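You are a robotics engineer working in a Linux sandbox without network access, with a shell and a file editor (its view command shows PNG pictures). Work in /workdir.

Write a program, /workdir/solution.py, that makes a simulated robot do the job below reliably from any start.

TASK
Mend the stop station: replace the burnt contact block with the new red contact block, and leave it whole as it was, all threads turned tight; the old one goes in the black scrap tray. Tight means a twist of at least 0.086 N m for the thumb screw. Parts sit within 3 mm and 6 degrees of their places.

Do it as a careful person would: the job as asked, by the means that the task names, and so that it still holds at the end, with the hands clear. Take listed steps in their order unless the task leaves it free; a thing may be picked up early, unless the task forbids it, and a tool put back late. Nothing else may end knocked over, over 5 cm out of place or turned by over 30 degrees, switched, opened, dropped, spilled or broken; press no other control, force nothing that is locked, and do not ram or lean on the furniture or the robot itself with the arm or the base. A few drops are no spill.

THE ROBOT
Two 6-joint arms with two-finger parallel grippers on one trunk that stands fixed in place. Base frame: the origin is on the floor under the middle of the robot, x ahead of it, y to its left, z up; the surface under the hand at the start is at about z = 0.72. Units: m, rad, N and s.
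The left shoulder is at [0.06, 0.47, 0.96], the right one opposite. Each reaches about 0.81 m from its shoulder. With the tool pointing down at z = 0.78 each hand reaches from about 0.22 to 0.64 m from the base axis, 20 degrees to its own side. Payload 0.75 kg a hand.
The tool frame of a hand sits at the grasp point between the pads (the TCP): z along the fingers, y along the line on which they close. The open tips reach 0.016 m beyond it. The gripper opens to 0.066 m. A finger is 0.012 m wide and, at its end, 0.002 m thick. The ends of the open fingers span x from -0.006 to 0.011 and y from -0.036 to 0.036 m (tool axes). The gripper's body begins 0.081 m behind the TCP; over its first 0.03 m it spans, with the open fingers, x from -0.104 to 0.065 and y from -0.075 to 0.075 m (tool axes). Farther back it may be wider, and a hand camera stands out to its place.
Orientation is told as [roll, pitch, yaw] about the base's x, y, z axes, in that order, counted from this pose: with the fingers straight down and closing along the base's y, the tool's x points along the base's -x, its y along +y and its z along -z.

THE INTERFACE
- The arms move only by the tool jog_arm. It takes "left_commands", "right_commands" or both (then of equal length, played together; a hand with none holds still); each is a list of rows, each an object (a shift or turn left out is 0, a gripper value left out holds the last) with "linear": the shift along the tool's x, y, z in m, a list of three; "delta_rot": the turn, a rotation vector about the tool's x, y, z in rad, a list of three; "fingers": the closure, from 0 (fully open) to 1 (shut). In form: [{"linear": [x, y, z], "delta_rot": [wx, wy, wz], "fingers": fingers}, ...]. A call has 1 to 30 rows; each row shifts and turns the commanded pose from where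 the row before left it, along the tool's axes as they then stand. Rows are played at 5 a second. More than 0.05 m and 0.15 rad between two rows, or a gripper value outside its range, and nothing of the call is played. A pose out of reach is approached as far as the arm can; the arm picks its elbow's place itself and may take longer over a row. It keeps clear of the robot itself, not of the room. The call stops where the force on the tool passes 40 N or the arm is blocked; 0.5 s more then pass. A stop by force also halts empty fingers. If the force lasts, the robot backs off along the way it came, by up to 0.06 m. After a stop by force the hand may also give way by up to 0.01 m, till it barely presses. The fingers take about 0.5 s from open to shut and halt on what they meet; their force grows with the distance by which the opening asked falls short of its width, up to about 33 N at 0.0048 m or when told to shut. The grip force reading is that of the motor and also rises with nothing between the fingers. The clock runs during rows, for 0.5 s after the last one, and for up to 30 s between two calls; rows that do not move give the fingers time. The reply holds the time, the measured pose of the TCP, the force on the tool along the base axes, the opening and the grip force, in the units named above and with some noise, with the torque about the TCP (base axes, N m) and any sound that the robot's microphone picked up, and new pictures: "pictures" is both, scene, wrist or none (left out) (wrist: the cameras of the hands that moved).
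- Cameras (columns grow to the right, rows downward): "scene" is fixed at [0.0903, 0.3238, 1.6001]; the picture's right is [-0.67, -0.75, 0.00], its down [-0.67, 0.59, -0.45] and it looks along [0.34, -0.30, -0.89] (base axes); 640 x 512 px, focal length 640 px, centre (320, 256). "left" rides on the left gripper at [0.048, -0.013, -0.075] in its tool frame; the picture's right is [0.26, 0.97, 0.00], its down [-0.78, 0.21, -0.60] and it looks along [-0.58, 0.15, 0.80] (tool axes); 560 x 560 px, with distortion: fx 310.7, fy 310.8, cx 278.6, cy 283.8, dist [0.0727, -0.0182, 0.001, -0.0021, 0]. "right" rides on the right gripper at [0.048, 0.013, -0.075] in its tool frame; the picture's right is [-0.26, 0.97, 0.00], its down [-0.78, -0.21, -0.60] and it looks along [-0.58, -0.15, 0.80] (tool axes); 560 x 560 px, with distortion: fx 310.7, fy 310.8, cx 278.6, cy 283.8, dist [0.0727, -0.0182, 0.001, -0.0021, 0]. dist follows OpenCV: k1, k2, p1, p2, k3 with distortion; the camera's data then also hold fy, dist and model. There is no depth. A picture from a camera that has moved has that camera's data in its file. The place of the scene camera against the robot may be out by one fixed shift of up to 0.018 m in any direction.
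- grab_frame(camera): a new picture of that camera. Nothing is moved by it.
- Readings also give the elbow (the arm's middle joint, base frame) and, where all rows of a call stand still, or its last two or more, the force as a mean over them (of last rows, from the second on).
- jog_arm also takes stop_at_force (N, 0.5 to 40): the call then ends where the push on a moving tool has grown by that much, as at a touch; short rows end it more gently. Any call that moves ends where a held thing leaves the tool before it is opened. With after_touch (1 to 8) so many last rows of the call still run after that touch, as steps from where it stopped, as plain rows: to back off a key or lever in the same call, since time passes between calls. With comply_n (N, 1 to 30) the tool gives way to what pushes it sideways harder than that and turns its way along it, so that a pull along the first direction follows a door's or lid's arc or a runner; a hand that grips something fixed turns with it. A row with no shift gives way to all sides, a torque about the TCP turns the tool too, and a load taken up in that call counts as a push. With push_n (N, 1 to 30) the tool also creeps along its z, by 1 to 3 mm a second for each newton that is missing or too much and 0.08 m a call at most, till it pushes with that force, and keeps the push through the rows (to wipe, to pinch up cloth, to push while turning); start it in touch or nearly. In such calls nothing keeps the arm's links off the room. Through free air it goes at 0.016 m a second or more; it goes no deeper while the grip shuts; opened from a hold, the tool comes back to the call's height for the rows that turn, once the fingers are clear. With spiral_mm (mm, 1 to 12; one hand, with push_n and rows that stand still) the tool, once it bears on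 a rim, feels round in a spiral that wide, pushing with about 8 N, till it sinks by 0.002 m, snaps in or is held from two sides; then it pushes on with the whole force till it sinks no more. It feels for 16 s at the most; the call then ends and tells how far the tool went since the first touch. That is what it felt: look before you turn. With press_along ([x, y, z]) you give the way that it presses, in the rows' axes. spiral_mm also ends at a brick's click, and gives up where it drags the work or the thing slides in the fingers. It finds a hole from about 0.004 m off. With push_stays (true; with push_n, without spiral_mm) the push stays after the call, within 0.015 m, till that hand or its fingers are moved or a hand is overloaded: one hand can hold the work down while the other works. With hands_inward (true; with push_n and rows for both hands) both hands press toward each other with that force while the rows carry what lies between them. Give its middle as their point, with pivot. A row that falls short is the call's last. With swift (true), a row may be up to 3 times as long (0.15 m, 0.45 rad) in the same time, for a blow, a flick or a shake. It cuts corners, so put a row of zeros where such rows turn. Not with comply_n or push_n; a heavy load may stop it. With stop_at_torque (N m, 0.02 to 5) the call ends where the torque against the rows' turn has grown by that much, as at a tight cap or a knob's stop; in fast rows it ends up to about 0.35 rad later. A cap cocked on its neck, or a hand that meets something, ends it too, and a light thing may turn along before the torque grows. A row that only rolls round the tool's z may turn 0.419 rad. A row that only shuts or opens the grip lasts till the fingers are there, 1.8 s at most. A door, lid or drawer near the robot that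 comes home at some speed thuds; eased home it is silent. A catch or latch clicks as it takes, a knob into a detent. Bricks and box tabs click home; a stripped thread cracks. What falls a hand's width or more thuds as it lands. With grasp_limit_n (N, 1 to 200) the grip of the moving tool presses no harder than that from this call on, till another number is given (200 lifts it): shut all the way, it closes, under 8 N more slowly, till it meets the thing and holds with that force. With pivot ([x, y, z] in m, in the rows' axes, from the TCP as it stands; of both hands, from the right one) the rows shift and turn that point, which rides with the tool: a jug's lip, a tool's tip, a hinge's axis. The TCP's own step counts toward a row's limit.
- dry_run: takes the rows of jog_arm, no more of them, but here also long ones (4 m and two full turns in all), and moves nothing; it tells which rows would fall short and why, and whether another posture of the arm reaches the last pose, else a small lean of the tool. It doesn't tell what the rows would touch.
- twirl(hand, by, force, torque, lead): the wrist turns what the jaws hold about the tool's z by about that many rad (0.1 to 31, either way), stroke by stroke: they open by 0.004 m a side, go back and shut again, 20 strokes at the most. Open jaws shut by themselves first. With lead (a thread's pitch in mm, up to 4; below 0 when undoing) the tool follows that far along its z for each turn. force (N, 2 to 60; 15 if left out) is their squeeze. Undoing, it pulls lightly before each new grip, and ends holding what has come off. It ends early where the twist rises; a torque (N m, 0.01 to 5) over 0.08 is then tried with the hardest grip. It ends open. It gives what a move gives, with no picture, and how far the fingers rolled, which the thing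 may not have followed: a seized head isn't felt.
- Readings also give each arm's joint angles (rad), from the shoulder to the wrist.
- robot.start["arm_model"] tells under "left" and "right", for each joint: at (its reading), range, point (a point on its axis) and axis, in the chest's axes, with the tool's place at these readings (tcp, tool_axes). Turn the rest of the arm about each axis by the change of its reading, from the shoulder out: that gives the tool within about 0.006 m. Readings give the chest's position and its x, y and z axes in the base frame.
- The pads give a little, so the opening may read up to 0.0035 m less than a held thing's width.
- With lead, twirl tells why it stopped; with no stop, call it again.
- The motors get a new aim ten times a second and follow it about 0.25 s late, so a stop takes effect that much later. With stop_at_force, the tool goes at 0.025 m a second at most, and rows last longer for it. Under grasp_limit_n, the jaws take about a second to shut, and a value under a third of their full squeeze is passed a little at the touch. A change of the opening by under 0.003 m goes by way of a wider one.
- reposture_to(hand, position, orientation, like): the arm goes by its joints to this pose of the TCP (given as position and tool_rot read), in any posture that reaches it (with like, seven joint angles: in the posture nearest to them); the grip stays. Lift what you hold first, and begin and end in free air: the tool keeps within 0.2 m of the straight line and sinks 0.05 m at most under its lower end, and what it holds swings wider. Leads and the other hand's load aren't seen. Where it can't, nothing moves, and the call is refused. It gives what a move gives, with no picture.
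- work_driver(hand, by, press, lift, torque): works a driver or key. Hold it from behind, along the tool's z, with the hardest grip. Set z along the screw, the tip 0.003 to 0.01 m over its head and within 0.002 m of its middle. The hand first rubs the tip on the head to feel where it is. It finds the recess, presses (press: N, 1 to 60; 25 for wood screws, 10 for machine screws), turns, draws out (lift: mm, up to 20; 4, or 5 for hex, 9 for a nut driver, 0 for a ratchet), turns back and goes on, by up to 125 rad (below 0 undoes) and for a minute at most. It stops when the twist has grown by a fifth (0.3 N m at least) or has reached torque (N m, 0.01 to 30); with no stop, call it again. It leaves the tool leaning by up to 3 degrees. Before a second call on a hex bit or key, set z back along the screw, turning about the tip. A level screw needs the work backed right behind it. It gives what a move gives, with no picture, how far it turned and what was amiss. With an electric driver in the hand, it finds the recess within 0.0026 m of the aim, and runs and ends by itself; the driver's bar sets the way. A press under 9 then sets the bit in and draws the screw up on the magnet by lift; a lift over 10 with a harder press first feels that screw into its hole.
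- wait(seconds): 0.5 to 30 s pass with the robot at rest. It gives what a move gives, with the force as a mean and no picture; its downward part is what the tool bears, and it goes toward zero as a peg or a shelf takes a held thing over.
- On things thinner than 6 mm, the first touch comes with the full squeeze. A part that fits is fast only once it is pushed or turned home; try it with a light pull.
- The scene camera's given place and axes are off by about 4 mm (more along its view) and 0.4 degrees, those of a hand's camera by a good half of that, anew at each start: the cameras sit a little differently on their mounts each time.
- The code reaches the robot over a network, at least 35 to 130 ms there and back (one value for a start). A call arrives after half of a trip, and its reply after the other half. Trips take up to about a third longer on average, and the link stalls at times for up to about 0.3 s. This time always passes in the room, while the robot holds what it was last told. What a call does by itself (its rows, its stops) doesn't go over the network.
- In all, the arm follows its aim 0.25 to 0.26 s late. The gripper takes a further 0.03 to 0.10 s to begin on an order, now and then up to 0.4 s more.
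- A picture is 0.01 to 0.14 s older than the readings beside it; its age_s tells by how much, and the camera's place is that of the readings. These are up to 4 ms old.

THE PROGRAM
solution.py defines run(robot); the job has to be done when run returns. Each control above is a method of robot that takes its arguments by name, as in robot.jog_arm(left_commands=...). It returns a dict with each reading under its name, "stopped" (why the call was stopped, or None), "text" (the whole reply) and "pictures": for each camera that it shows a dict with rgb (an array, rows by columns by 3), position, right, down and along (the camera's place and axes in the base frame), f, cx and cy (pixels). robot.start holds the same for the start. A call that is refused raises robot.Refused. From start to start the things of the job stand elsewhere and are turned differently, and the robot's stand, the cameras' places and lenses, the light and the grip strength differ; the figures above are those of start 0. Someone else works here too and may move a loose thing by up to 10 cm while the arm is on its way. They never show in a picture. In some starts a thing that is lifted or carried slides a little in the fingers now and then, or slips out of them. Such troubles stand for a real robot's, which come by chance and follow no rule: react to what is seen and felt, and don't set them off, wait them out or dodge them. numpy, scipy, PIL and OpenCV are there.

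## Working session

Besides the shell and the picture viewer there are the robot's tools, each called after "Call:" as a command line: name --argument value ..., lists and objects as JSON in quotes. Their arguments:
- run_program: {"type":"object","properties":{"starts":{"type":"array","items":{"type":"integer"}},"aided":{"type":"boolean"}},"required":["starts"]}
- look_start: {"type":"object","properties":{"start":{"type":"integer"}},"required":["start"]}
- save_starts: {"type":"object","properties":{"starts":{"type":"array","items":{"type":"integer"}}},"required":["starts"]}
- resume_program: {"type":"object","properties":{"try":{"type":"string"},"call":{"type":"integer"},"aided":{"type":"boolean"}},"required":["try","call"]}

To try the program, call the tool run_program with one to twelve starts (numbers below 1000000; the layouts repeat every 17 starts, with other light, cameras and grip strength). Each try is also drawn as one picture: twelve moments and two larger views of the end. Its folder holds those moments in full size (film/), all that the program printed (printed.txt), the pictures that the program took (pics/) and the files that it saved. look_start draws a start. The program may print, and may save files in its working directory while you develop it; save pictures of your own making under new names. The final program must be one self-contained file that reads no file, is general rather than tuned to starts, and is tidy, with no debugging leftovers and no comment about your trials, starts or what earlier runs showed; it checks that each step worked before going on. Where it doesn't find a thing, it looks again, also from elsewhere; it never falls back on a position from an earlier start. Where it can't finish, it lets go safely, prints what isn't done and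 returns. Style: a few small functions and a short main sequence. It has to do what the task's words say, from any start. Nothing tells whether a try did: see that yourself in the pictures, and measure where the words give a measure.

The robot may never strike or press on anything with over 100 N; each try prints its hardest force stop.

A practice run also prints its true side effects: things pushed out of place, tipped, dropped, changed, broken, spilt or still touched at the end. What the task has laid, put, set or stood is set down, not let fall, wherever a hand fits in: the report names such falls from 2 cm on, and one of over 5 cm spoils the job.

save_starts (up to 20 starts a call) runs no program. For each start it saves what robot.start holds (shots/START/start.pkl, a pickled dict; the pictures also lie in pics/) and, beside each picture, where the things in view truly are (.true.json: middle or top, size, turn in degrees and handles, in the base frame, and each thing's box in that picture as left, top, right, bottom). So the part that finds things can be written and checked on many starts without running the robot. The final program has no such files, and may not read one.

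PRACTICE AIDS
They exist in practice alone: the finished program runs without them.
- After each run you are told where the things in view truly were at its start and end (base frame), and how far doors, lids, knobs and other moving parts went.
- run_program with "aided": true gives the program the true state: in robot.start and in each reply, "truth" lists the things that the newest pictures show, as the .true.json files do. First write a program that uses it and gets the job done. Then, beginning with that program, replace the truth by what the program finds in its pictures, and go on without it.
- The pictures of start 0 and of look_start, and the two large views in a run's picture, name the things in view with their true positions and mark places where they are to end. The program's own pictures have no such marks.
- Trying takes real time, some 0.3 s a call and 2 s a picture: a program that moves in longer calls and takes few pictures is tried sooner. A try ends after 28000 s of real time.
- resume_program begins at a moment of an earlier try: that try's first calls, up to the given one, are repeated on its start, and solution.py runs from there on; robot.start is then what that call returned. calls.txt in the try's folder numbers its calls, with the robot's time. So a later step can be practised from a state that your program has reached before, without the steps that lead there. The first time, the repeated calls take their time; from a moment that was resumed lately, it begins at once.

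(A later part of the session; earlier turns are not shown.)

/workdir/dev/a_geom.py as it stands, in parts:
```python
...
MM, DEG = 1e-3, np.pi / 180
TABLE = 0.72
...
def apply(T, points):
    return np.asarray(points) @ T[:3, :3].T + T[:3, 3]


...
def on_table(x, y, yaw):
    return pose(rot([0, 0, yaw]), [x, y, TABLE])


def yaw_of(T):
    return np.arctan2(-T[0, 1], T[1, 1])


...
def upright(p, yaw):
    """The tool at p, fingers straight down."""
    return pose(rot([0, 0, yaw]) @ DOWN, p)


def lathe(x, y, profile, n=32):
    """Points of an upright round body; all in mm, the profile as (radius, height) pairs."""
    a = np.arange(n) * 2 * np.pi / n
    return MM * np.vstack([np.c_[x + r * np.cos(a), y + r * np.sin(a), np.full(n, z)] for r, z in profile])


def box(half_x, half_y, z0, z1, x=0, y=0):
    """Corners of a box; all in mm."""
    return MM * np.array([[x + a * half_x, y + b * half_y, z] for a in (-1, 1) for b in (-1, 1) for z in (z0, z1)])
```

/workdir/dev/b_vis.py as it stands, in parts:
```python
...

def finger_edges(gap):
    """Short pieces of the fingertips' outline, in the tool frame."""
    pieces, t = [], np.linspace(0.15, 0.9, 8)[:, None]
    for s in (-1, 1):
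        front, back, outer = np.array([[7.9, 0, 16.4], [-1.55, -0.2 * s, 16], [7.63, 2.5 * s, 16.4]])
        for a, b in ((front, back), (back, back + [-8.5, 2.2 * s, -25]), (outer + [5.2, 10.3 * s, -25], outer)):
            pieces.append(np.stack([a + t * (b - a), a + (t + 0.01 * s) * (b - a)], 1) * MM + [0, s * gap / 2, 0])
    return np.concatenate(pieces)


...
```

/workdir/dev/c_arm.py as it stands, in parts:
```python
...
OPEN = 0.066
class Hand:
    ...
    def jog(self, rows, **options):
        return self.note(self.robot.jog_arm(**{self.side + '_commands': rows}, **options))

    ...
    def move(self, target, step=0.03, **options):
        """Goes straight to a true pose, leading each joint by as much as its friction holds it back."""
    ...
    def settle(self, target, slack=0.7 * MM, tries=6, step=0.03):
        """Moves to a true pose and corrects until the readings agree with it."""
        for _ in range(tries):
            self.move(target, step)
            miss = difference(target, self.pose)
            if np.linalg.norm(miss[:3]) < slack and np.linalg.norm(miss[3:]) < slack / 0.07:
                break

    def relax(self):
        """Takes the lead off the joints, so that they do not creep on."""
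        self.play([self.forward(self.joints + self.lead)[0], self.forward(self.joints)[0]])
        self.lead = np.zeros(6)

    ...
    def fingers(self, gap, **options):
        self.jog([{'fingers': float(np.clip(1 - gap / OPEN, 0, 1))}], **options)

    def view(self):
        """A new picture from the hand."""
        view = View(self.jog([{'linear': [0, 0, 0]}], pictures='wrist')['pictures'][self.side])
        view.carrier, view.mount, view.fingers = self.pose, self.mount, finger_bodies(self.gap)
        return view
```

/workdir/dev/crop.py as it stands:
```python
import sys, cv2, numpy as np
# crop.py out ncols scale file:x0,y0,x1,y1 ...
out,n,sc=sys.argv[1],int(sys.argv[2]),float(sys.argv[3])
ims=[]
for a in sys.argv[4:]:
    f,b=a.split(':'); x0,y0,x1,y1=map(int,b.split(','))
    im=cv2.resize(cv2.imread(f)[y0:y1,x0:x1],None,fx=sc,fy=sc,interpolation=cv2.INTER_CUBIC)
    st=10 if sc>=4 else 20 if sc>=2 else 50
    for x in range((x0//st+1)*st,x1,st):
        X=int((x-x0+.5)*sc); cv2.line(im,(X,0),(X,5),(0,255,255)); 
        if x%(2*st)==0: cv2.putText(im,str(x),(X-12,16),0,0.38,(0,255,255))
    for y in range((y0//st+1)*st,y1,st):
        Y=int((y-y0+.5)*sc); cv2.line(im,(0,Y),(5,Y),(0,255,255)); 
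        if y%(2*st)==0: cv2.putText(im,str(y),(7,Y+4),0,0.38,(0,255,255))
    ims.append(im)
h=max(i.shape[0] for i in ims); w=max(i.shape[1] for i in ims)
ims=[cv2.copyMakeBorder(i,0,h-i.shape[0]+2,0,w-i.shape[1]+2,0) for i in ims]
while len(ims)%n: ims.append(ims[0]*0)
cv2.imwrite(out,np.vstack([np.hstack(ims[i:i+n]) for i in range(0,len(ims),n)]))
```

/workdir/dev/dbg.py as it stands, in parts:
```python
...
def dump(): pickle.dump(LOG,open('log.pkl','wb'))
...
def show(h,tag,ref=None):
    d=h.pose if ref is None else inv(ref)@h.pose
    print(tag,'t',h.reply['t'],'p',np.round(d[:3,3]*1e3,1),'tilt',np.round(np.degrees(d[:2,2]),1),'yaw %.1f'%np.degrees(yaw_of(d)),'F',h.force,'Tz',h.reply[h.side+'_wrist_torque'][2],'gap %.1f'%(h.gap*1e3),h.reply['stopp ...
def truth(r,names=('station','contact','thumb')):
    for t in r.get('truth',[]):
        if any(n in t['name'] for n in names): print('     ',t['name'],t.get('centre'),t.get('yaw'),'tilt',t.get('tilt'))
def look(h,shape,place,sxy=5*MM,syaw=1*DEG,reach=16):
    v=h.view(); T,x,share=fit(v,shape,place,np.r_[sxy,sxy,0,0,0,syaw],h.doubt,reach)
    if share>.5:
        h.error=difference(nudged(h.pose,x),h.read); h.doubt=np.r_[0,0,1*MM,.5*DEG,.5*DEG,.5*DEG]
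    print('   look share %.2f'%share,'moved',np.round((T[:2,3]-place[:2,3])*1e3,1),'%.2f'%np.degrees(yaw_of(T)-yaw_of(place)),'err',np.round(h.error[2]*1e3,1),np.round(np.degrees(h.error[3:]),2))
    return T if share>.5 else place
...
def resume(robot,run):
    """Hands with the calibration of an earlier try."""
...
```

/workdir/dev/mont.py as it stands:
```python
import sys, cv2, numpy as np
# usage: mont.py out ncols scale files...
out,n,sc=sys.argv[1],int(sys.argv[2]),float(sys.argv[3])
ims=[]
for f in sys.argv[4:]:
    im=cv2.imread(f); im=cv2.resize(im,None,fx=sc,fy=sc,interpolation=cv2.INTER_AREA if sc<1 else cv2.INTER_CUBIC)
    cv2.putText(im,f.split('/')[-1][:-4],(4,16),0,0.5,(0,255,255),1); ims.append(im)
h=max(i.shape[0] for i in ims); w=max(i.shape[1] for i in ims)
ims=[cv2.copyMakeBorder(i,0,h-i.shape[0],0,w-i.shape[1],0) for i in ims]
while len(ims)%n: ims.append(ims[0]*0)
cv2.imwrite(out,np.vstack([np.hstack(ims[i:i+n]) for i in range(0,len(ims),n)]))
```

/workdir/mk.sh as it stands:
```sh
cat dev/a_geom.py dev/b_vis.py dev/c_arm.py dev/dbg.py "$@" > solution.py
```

View /workdir/tmp/m.png

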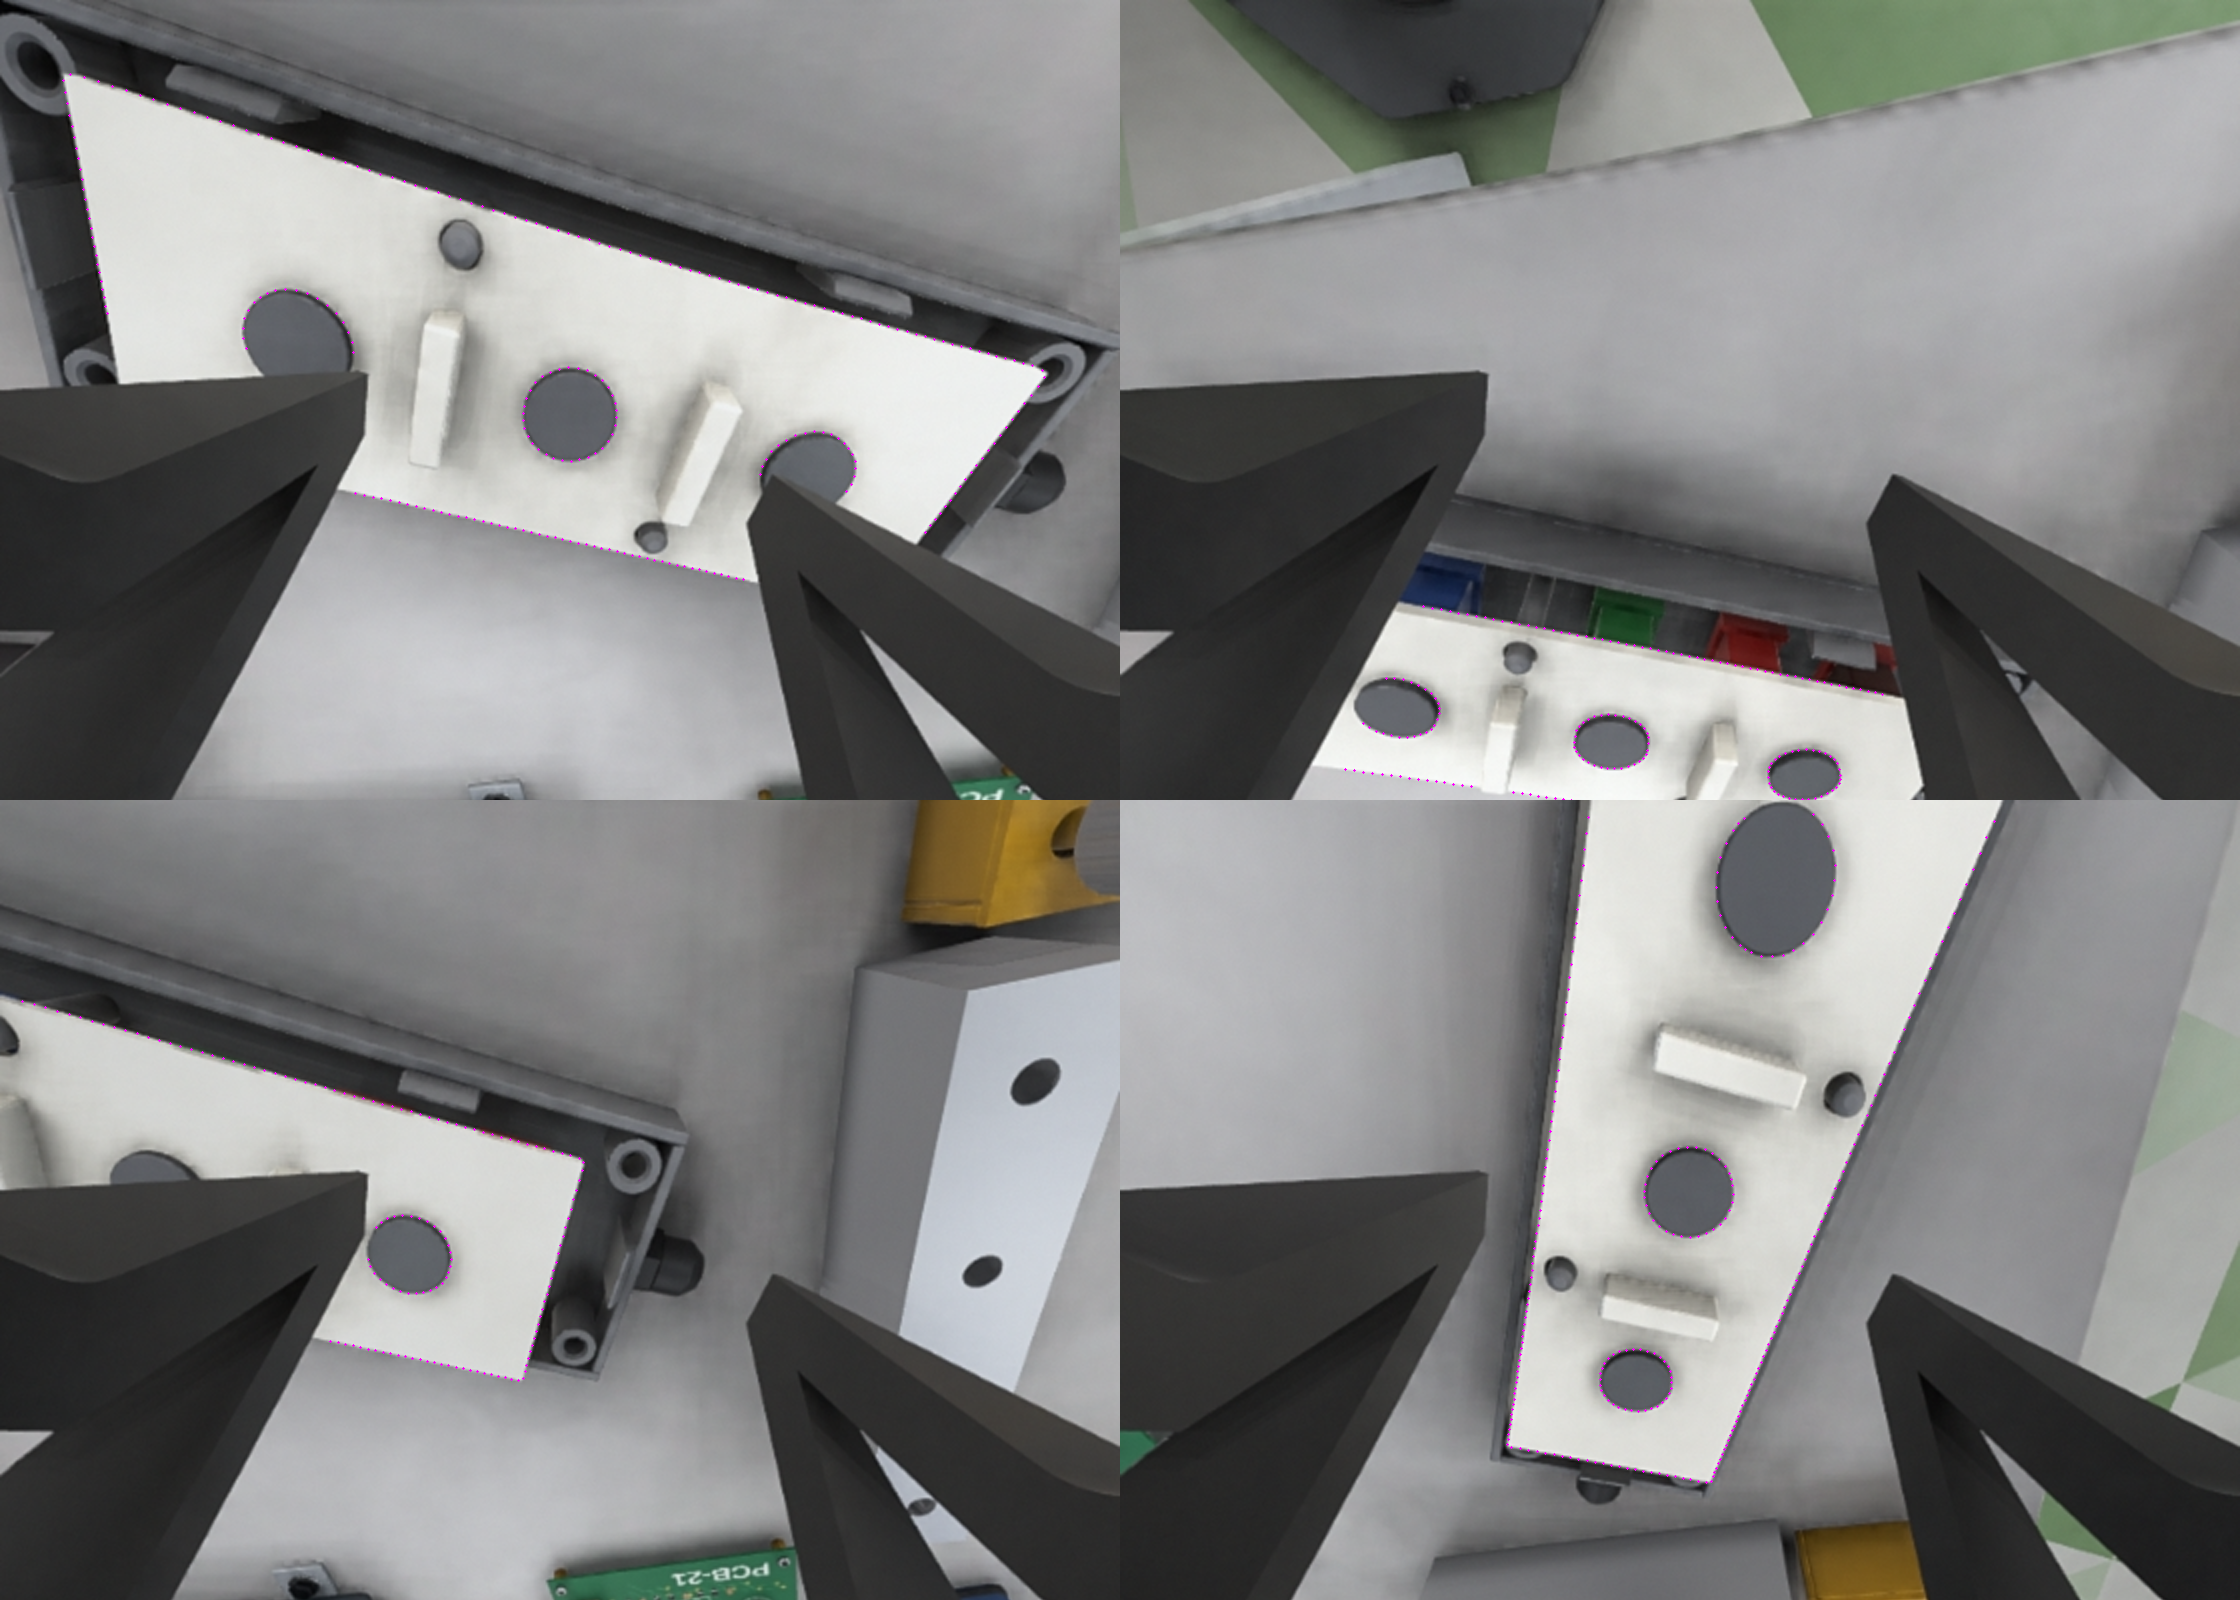

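```bash
cd /workdir && python - <<'E'
s=open('dev/b_vis.py').read()
s=s.replace("""

def finger_edges""","""PLATE = ([('white', box(81.85, 28.95, 34.4, 37.8))] + [('shade', lathe(x, 0, [(9, 37.8), (9, 40.1)])) for x in (-50, 0, 50)]
         + [(None, box(2.5, 13, 37.8, 48.5, x)) for x in (-25, 25)])


def finger_edges""",1)
open('dev/b_vis.py','w').write(s)
E
cat > dev/e8.py <<'E'
def run(robot):
  try:
    L,R=resume(robot,'011_start0')
    S=on_table(.363,.181,-114*DEG)
    at=lambda x,y,z,a=0: upright(apply(S,np.array([x,y,z])*MM),yaw_of(S)+a)
    A=np.pi/2
    L.settle(at(0,3,80,A),1.5*MM); S=look(L,PLATE,S)
    L.settle(at(0,3,68,A)); S=look(L,PLATE,S)
    L.settle(at(0,3,56,A),step=.005); L.relax(); S=look(L,PLATE,S); show(L,'at',S)
    L.jog([{'fingers':1}],grasp_limit_n=15); show(L,'shut',S); L.view(); truth(L.reply,['plate','base'])
    for z in (60,66,80,120):
        L.move(at(0,3,z,A),step=.005 if z<100 else .02); show(L,'up',S); L.view(); truth(L.reply,['plate','base'])
    P=lambda z: upright([.23,.40,TABLE+z*MM],-np.pi/2+A)
    P=lambda z: upright([.255,.17,TABLE+z*MM],-114*DEG+A)
    L.move(P(120)); L.settle(P(40),2*MM); 
    for z in (30,25,22):
        L.move(P(z),step=.005); show(L,'down'); L.view(); truth(L.reply,['plate'])
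    L.fingers(OPEN); L.move(P(120)); L.view(); truth(L.reply,['plate'])
    for x,y,z,a in [(0,0,150,1.57),(0,0,110,1.57),(0,0,70,1.57),(-50,0,70,1.57),(-50,0,55,1.57),(-50,-30,55,1.57),(-50,-60,55,1.57),(-50,30,70,1.57),(50,0,70,1.57),(80,0,70,3.14),(0,0,70,3.14),(-50,0,70,3.14),(-50,0,70,0),(-90,0,70,0),(0,0,70,0)]:
        L.move(at(x,y,z,a)); L.view()
    L.move(at(0,0,150,1.57),pictures='both'); print([t for t in L.reply['truth'] if 'block' in t['name'] or 'base' in t['name']])
  finally: dump()
E
sh mk.sh dev/e8.py
```

```text
(no output)
```

Call:
resume_program --try "011_start0" --call 244 --aided true

```text
start 0: the program ran to its end; ended at 567 s after 70 calls; force stops 0; side effects: none; picture: runs/012_start0/film.png
truly, at the start (base frame, m): stop station base middle [0.372, 0.187, 0.741], turned -113.0 degrees; stop station lid middle [0.368, 0.179, 0.764], turned -113.0 degrees; red contact block middle [0.361, -0.006, 0.735], turned -170.0 degrees; red button head middle [0.387, 0.225, 0.789], turned -113.0 degrees; green button head middle [0.368, 0.179, 0.784], turned -113.0 degrees; blue button head middle [0.349, 0.133, 0.784], turned -113.0 degrees; thumb screw middle [0.381, 0.277, 0.762], turned -113.0 degrees; thumb screw middle [0.429, 0.257, 0.762], turned -113.0 degrees; thumb screw middle [0.308, 0.101, 0.762], turned -113.0 degrees; thumb screw middle [0.356, 0.081, 0.762], turned -113.0 degrees; black scrap tray top [0.459, -0.04, 0.724], turned -104.0 degrees; screw stand middle [0.42, 0.345, 0.744], turned -90.0 degrees; circuit board middle [0.58, 0.28, 0.729], turned -86.0 degrees; small white cup middle [0.58, 0.5, 0.759], turned -90.0 degrees; battery pack middle [0.62, 0.4, 0.731], turned -80.0 degrees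; hex key middle [0.655, 0.24, 0.722], turned -85.0 degrees
truly, at the end (base frame, m): stop station base middle [0.366, 0.189, 0.741], turned -114.0 degrees; white shield plate middle [0.253, 0.17, 0.727], turned -114.0 degrees; stop station lid middle [0.309, 0.444, 0.742], turned -91.0 degrees; red contact block middle [0.361, -0.006, 0.735], turned -170.0 degrees; red contact block middle [0.376, 0.211, 0.739], turned -114.0 degrees; green contact block middle [0.362, 0.179, 0.739], turned -114.0 degrees; blue contact block middle [0.342, 0.136, 0.739], turned -114.0 degrees; burnt contact block middle [0.39, 0.242, 0.739], turned -114.0 degrees; black scrap tray top [0.459, -0.04, 0.724], turned -104.0 degrees; screw stand middle [0.42, 0.345, 0.744], turned -90.0 degrees; test button middle [0.592, 0.11, 0.772], slid to -0.0 (shut 0.0, open 0.004); circuit board middle [0.58, 0.28, 0.729], turned -86.0 degrees; flash button middle [0.592, 0.06, 0.772], slid to -0.0 (shut 0.0, open 0.004); black scrap tray middle [0.459, -0.04, 0.732], turned -104.0 degrees; hex key middle [0.655, 0.24, 0.722], turned -85.0 degrees; battery pack middle [0.62, 0.4, 0.731], turned -80.0 degrees
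truly, parts that move: flash button slides from 0 (shut) to 4 (open) mm: -0 at the start, -0 to -0 on the way, -0 at the end; test button slides from 0 (shut) to 4 (open) mm: -0 at the start, -0 to -0 on the way, -0 at the end; tester lid clamp turns from 0 (shut) to 90 (open) degrees: 90 at the start, 90 to 90 on the way, 90 at the end; tester lid turns from 0 (shut) to 100 (open) degrees: -0 at the start, -0 to -0 on the way, -0 at the end; sprung pin bed slides from 0 (shut) to 1 (open) mm: -0 at the start, -0 to -0 on the way, -0 at the end
.1 55.7] tilt [-0.   0.2] yaw 90.0 F [ 2.  -2.3  0.4] Tz 0.08 gap 55.1  
      stop station base [0.366, 0.189, 0.741] -114.0 tilt 0
      white shield plate [0.363, 0.181, 0.761] -114.0 tilt 0
up t 509.4 p [-0.1  2.2 57.5] tilt [-0.2 -0.5] yaw 89.9 F [-1.3 -0.9 -6.7] Tz 0.06 gap 55.1  
      stop station base [0.366, 0.189, 0.741] -114.0 tilt 0
      white shield plate [0.362, 0.182, 0.764] -114.0 tilt 1
up t 511.1 p [ 0.3  4.3 67. ] tilt [-0.   0.1] yaw 89.9 F [ 8.3 -7.6 -7.4] Tz 0.04 gap 55.1  
      stop station base [0.366, 0.189, 0.741] -114.0 tilt 0
      white shield plate [0.364, 0.18, 0.773] -114.0 tilt 0
up t 513.3 p [-0.6  1.5 79.1] tilt [-0.1 -0.3] yaw 90.3 F [-1.  -0.1 -7.9] Tz 0.06 gap 55.1  
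      stop station base [0.366, 0.189, 0.741] -114.0 tilt 0
      white shield plate [0.362, 0.182, 0.785] -114.0 tilt 0
up t 515.3 p [ -0.2   2.4 120.3] tilt [-0.1 -0.3] yaw 90.0 F [-0.1  0.4 -7.1] Tz 0.07 gap 55.1  
      stop station base [0.366, 0.189, 0.741] -114.0 tilt 0
      white shield plate [0.363, 0.182, 0.827] -114.0 tilt 1
down t 520.7 p [254.4 170.4 748.7] tilt [-0.1 -0.1] yaw -24.0 F [-2.8  3.3  3. ] Tz -0.06 gap 55.1  
      white shield plate [0.251, 0.171, 0.731] -114.0 tilt 0
down t 522.3 p [254.9 170.4 745. ] tilt [0. 0.] yaw -23.9 F [-4.5  5.9  7.9] Tz 0.07 gap 55.1  
      white shield plate [0.252, 0.172, 0.727] -114.0 tilt 0
down t 523.9 p [255.7 169.3 744.3] tilt [ 0.  -0.3] yaw -23.8 F [-4.1  5.9 16.1] Tz -0.04 gap 55.1  
      white shield plate [0.253, 0.17, 0.727] -114.0 tilt 0
      white shield plate [0.253, 0.17, 0.727] -114.0 tilt 0
[{'name': 'stop station base', 'centre': [0.366, 0.189, 0.741], 'size': [0.228, 0.072, 0.042], 'yaw': -114.0, 'tilt': 0, 'foot_top_z': [0.72, 0.762]}, {'name': 'red contact block', 'centre': [0.361, -0.006, 0.735], 'size': [0.014, 0.034, 0.03], 'yaw': -170.0, 'tilt': 0, 'foot_top_z': [0.72, 0.75]}, {'name': 'red contact block', 'centre': [0.376, 0.211, 0.739], 'size': [0.014, 0.034, 0.03], 'yaw': -114.0, 'tilt': 0, 'foot_top_z': [0.724, 0.754]}, {'name': 'green contact block', 'centre': [0.362, 0.179, 0.739], 'size': [0.014, 0.034, 0.03], 'yaw': -114.0, 'tilt': 0, 'foot_top_z': [0.724, 0.754]}, {'name': 'blue contact block', 'centre': [0.342, 0.136, 0.739], 'size': [0.014, 0.034, 0.03], 'yaw': -114.0, 'tilt': 0, 'foot_top_z': [0.724, 0.754]}, {'name': 'burnt contact block', 'centre': [0.39, 0.242, 0.739], 'size': [0.014, 0.034, 0.03], 'yaw': -114.0, 'tilt': 0, 'foot_top_z': [0.724, 0.754]}]
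```

```bash
cd /workdir && head -12 runs/012_start0/printed.txt | cut -c1-200; f=$(ls runs/012_start0/pics/*left.png | tail -16); python dev/mont.py tmp/m.png 3 1 $(echo $f | cut -d' ' -f1-9);  python dev/mont.py tmp/m2.png 3 1 $(echo $f | cut -d' ' -f10-15)
```

```text
   look share 1.00 moved [-0.2 -0.3] 0.22 err -0.6 [ 1.64 -1.13 -0.2 ]
   look share 1.00 moved [-0.   0.1] 0.05 err -0.5 [ 1.6  -1.22 -0.21]
   look share 1.00 moved [0.1 0. ] 0.02 err -0.7 [ 1.59 -1.41 -0.22]
at t 505.6 p [ 0.2  3.3 55.6] tilt [-0.   0.3] yaw 90.0 F [ 0.8 -0.3 -0.7] Tz 0.02 gap 65.5  
shut t 507.4 p [ 0.   3.1 55.7] tilt [-0.   0.2] yaw 90.0 F [ 2.  -2.3  0.4] Tz 0.08 gap 55.1  
      stop station base [0.366, 0.189, 0.741] -114.0 tilt 0
      white shield plate [0.363, 0.181, 0.761] -114.0 tilt 0
up t 509.4 p [-0.1  2.2 57.5] tilt [-0.2 -0.5] yaw 89.9 F [-1.3 -0.9 -6.7] Tz 0.06 gap 55.1  
      stop station base [0.366, 0.189, 0.741] -114.0 tilt 0
      white shield plate [0.362, 0.182, 0.764] -114.0 tilt 1
up t 511.1 p [ 0.3  4.3 67. ] tilt [-0.   0.1] yaw 89.9 F [ 8.3 -7.6 -7.4] Tz 0.04 gap 55.1  
      stop station base [0.366, 0.189, 0.741] -114.0 tilt 0
```

View /workdir/tmp/m.png

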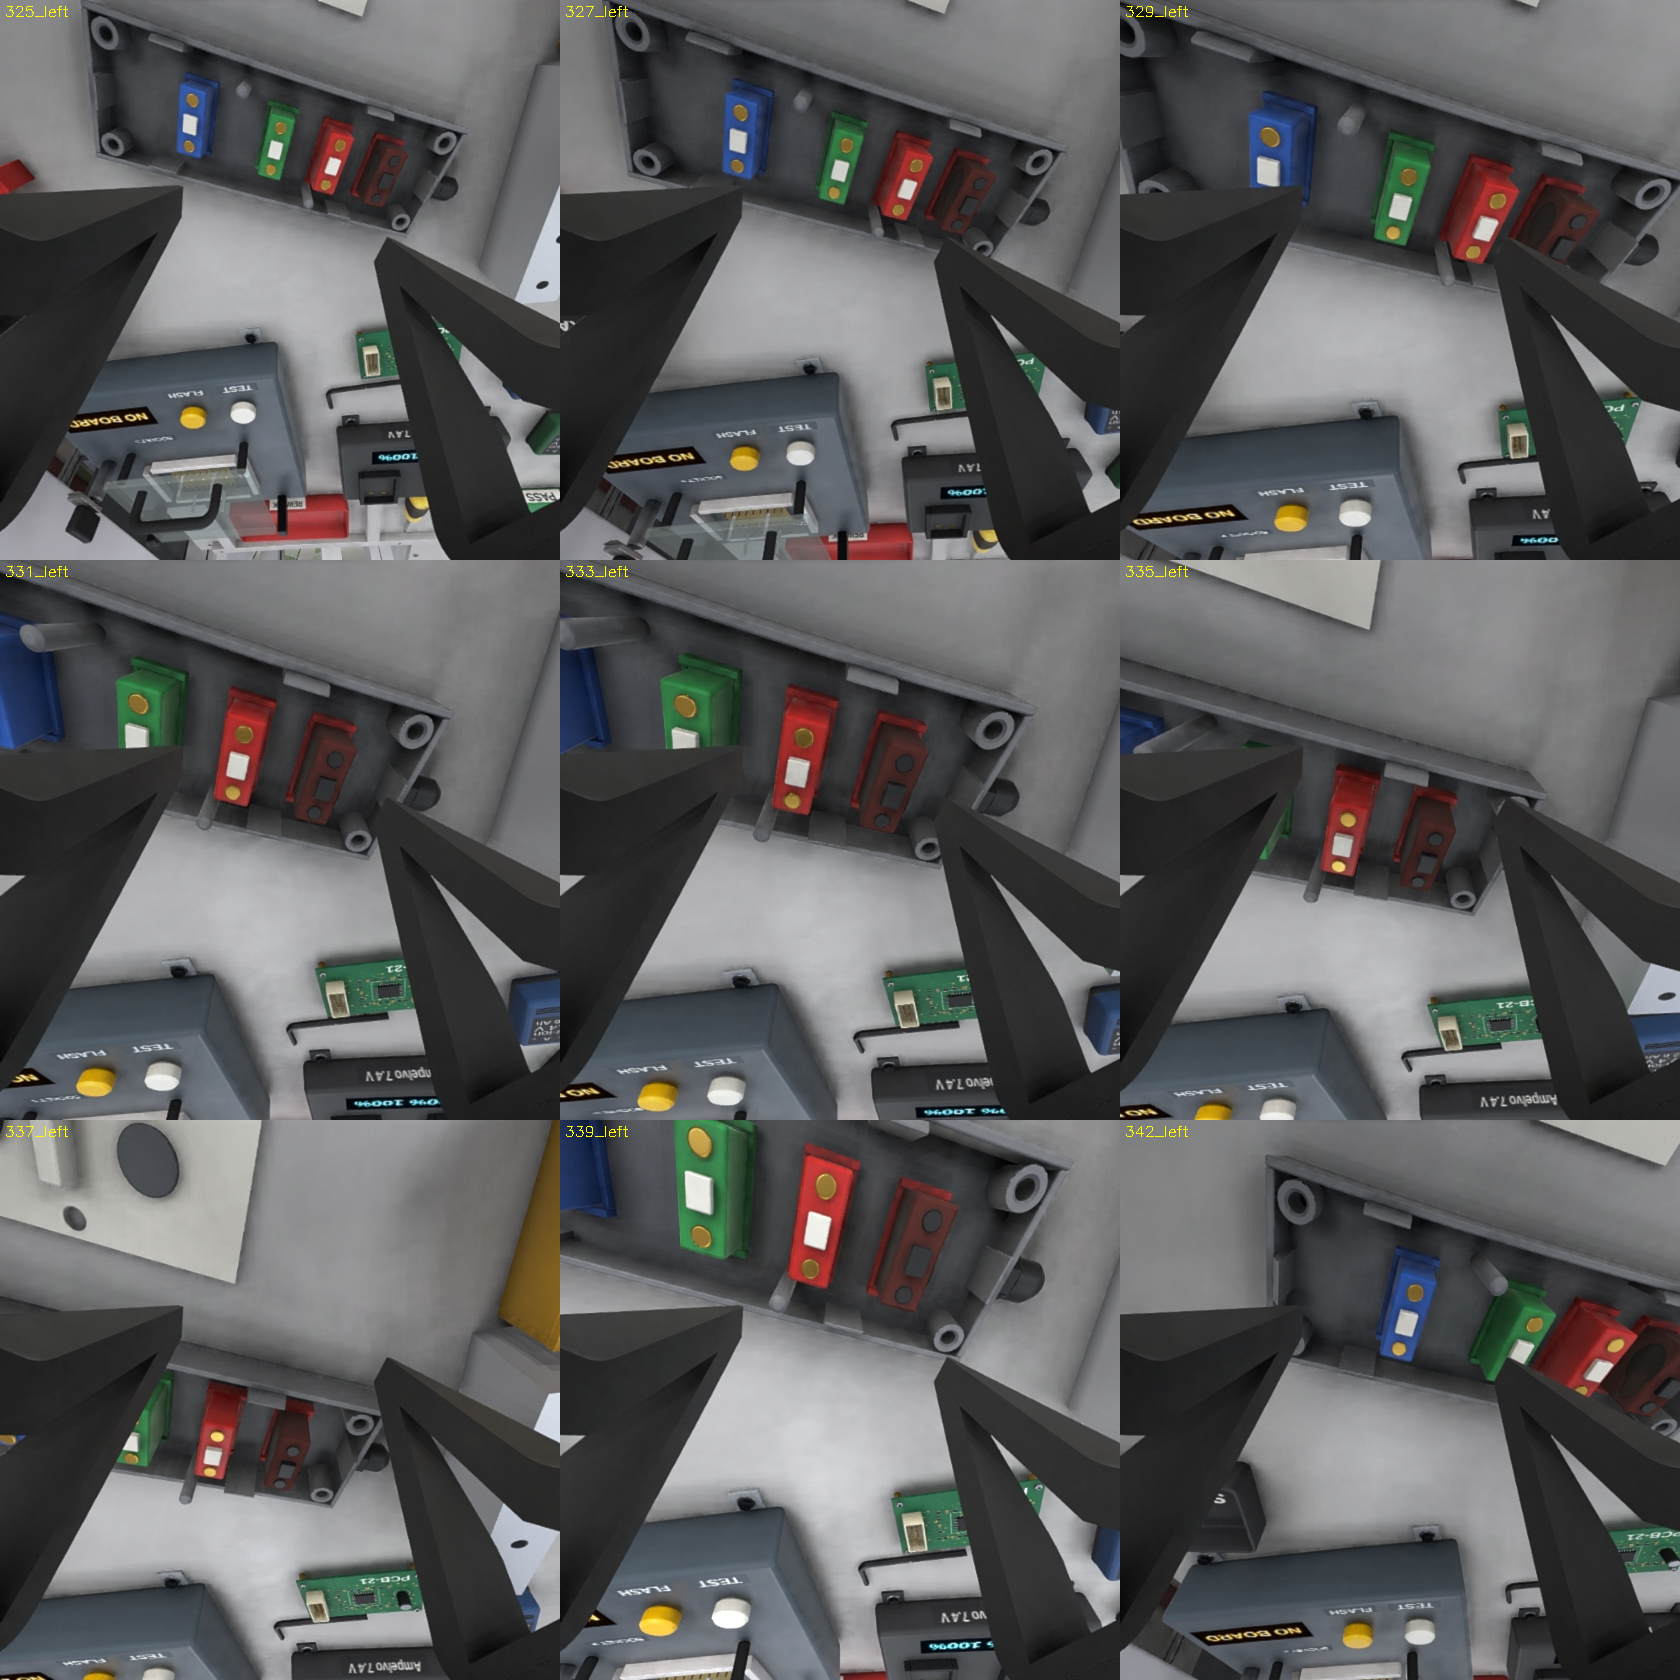

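View /workdir/tmp/m2.png

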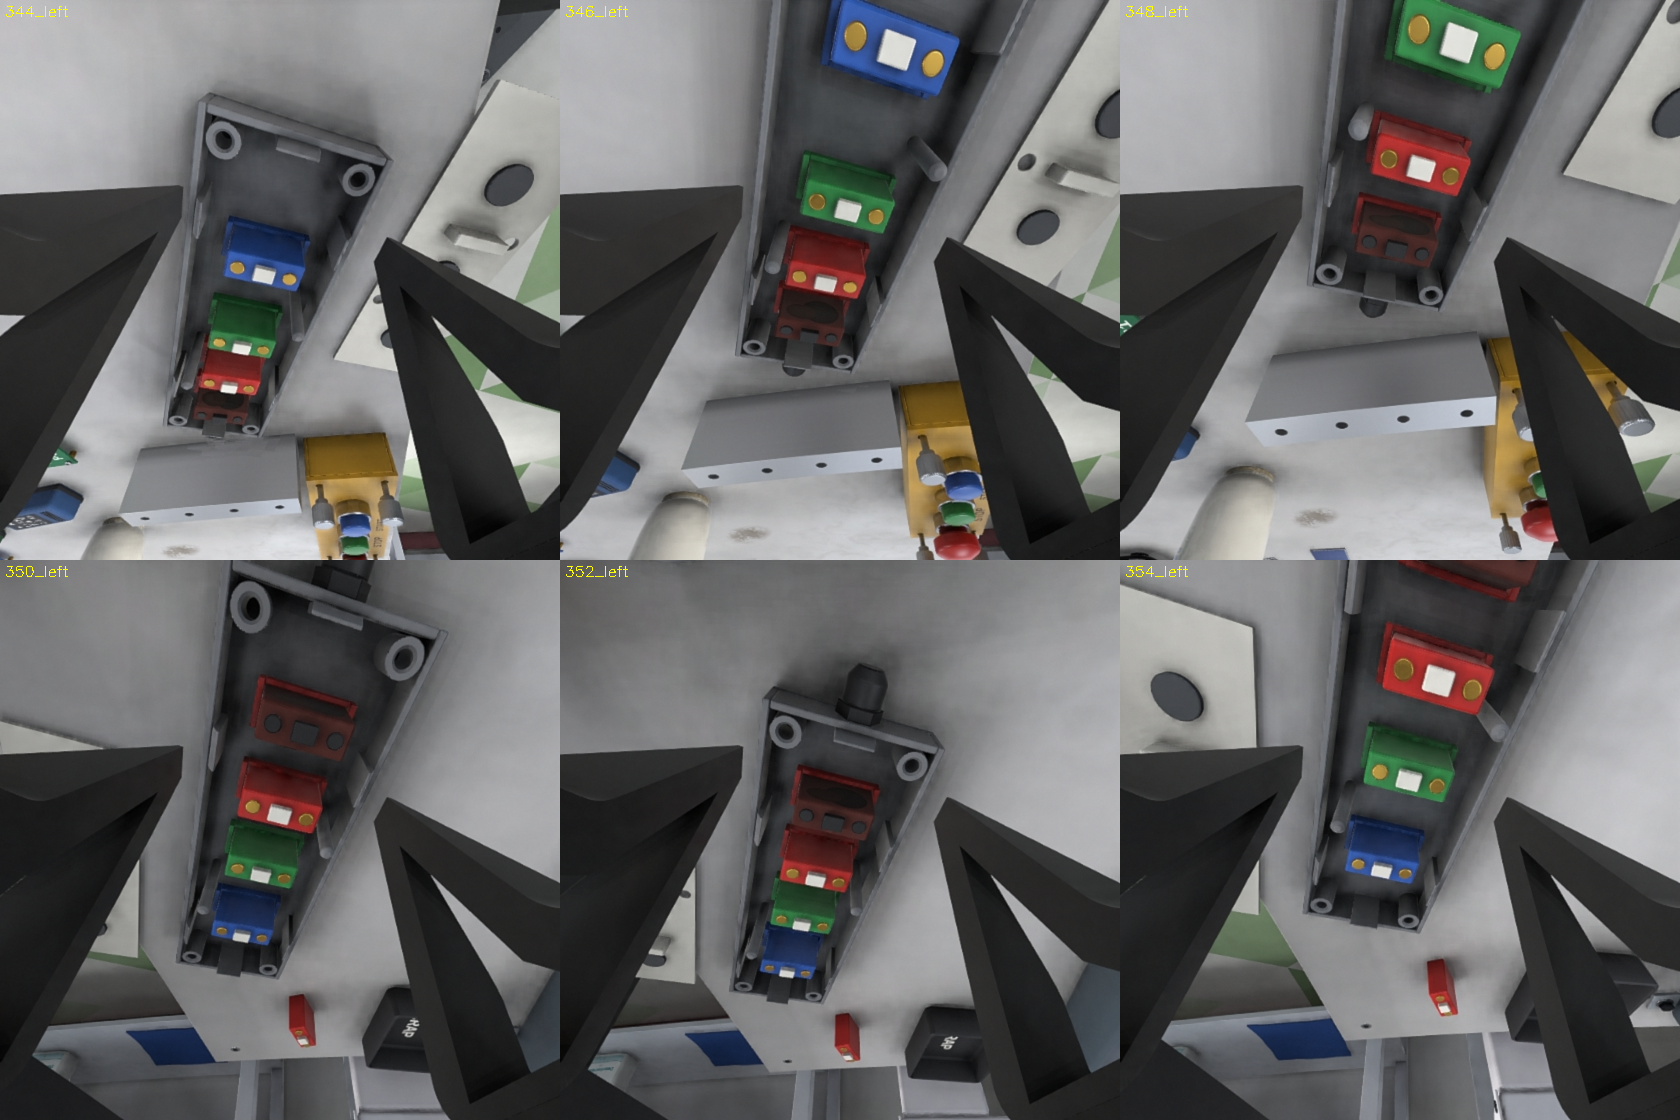

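```bash
cd /workdir && P=runs/012_start0/pics; python dev/crop.py tmp/m.png 2 3 $P/333_left.png:200,80,500,330 $P/339_left.png:200,0,520,250 $P/346_left.png:170,0,470,250 $P/342_left.png:130,20,430,280 
```

```text
(no output)
```

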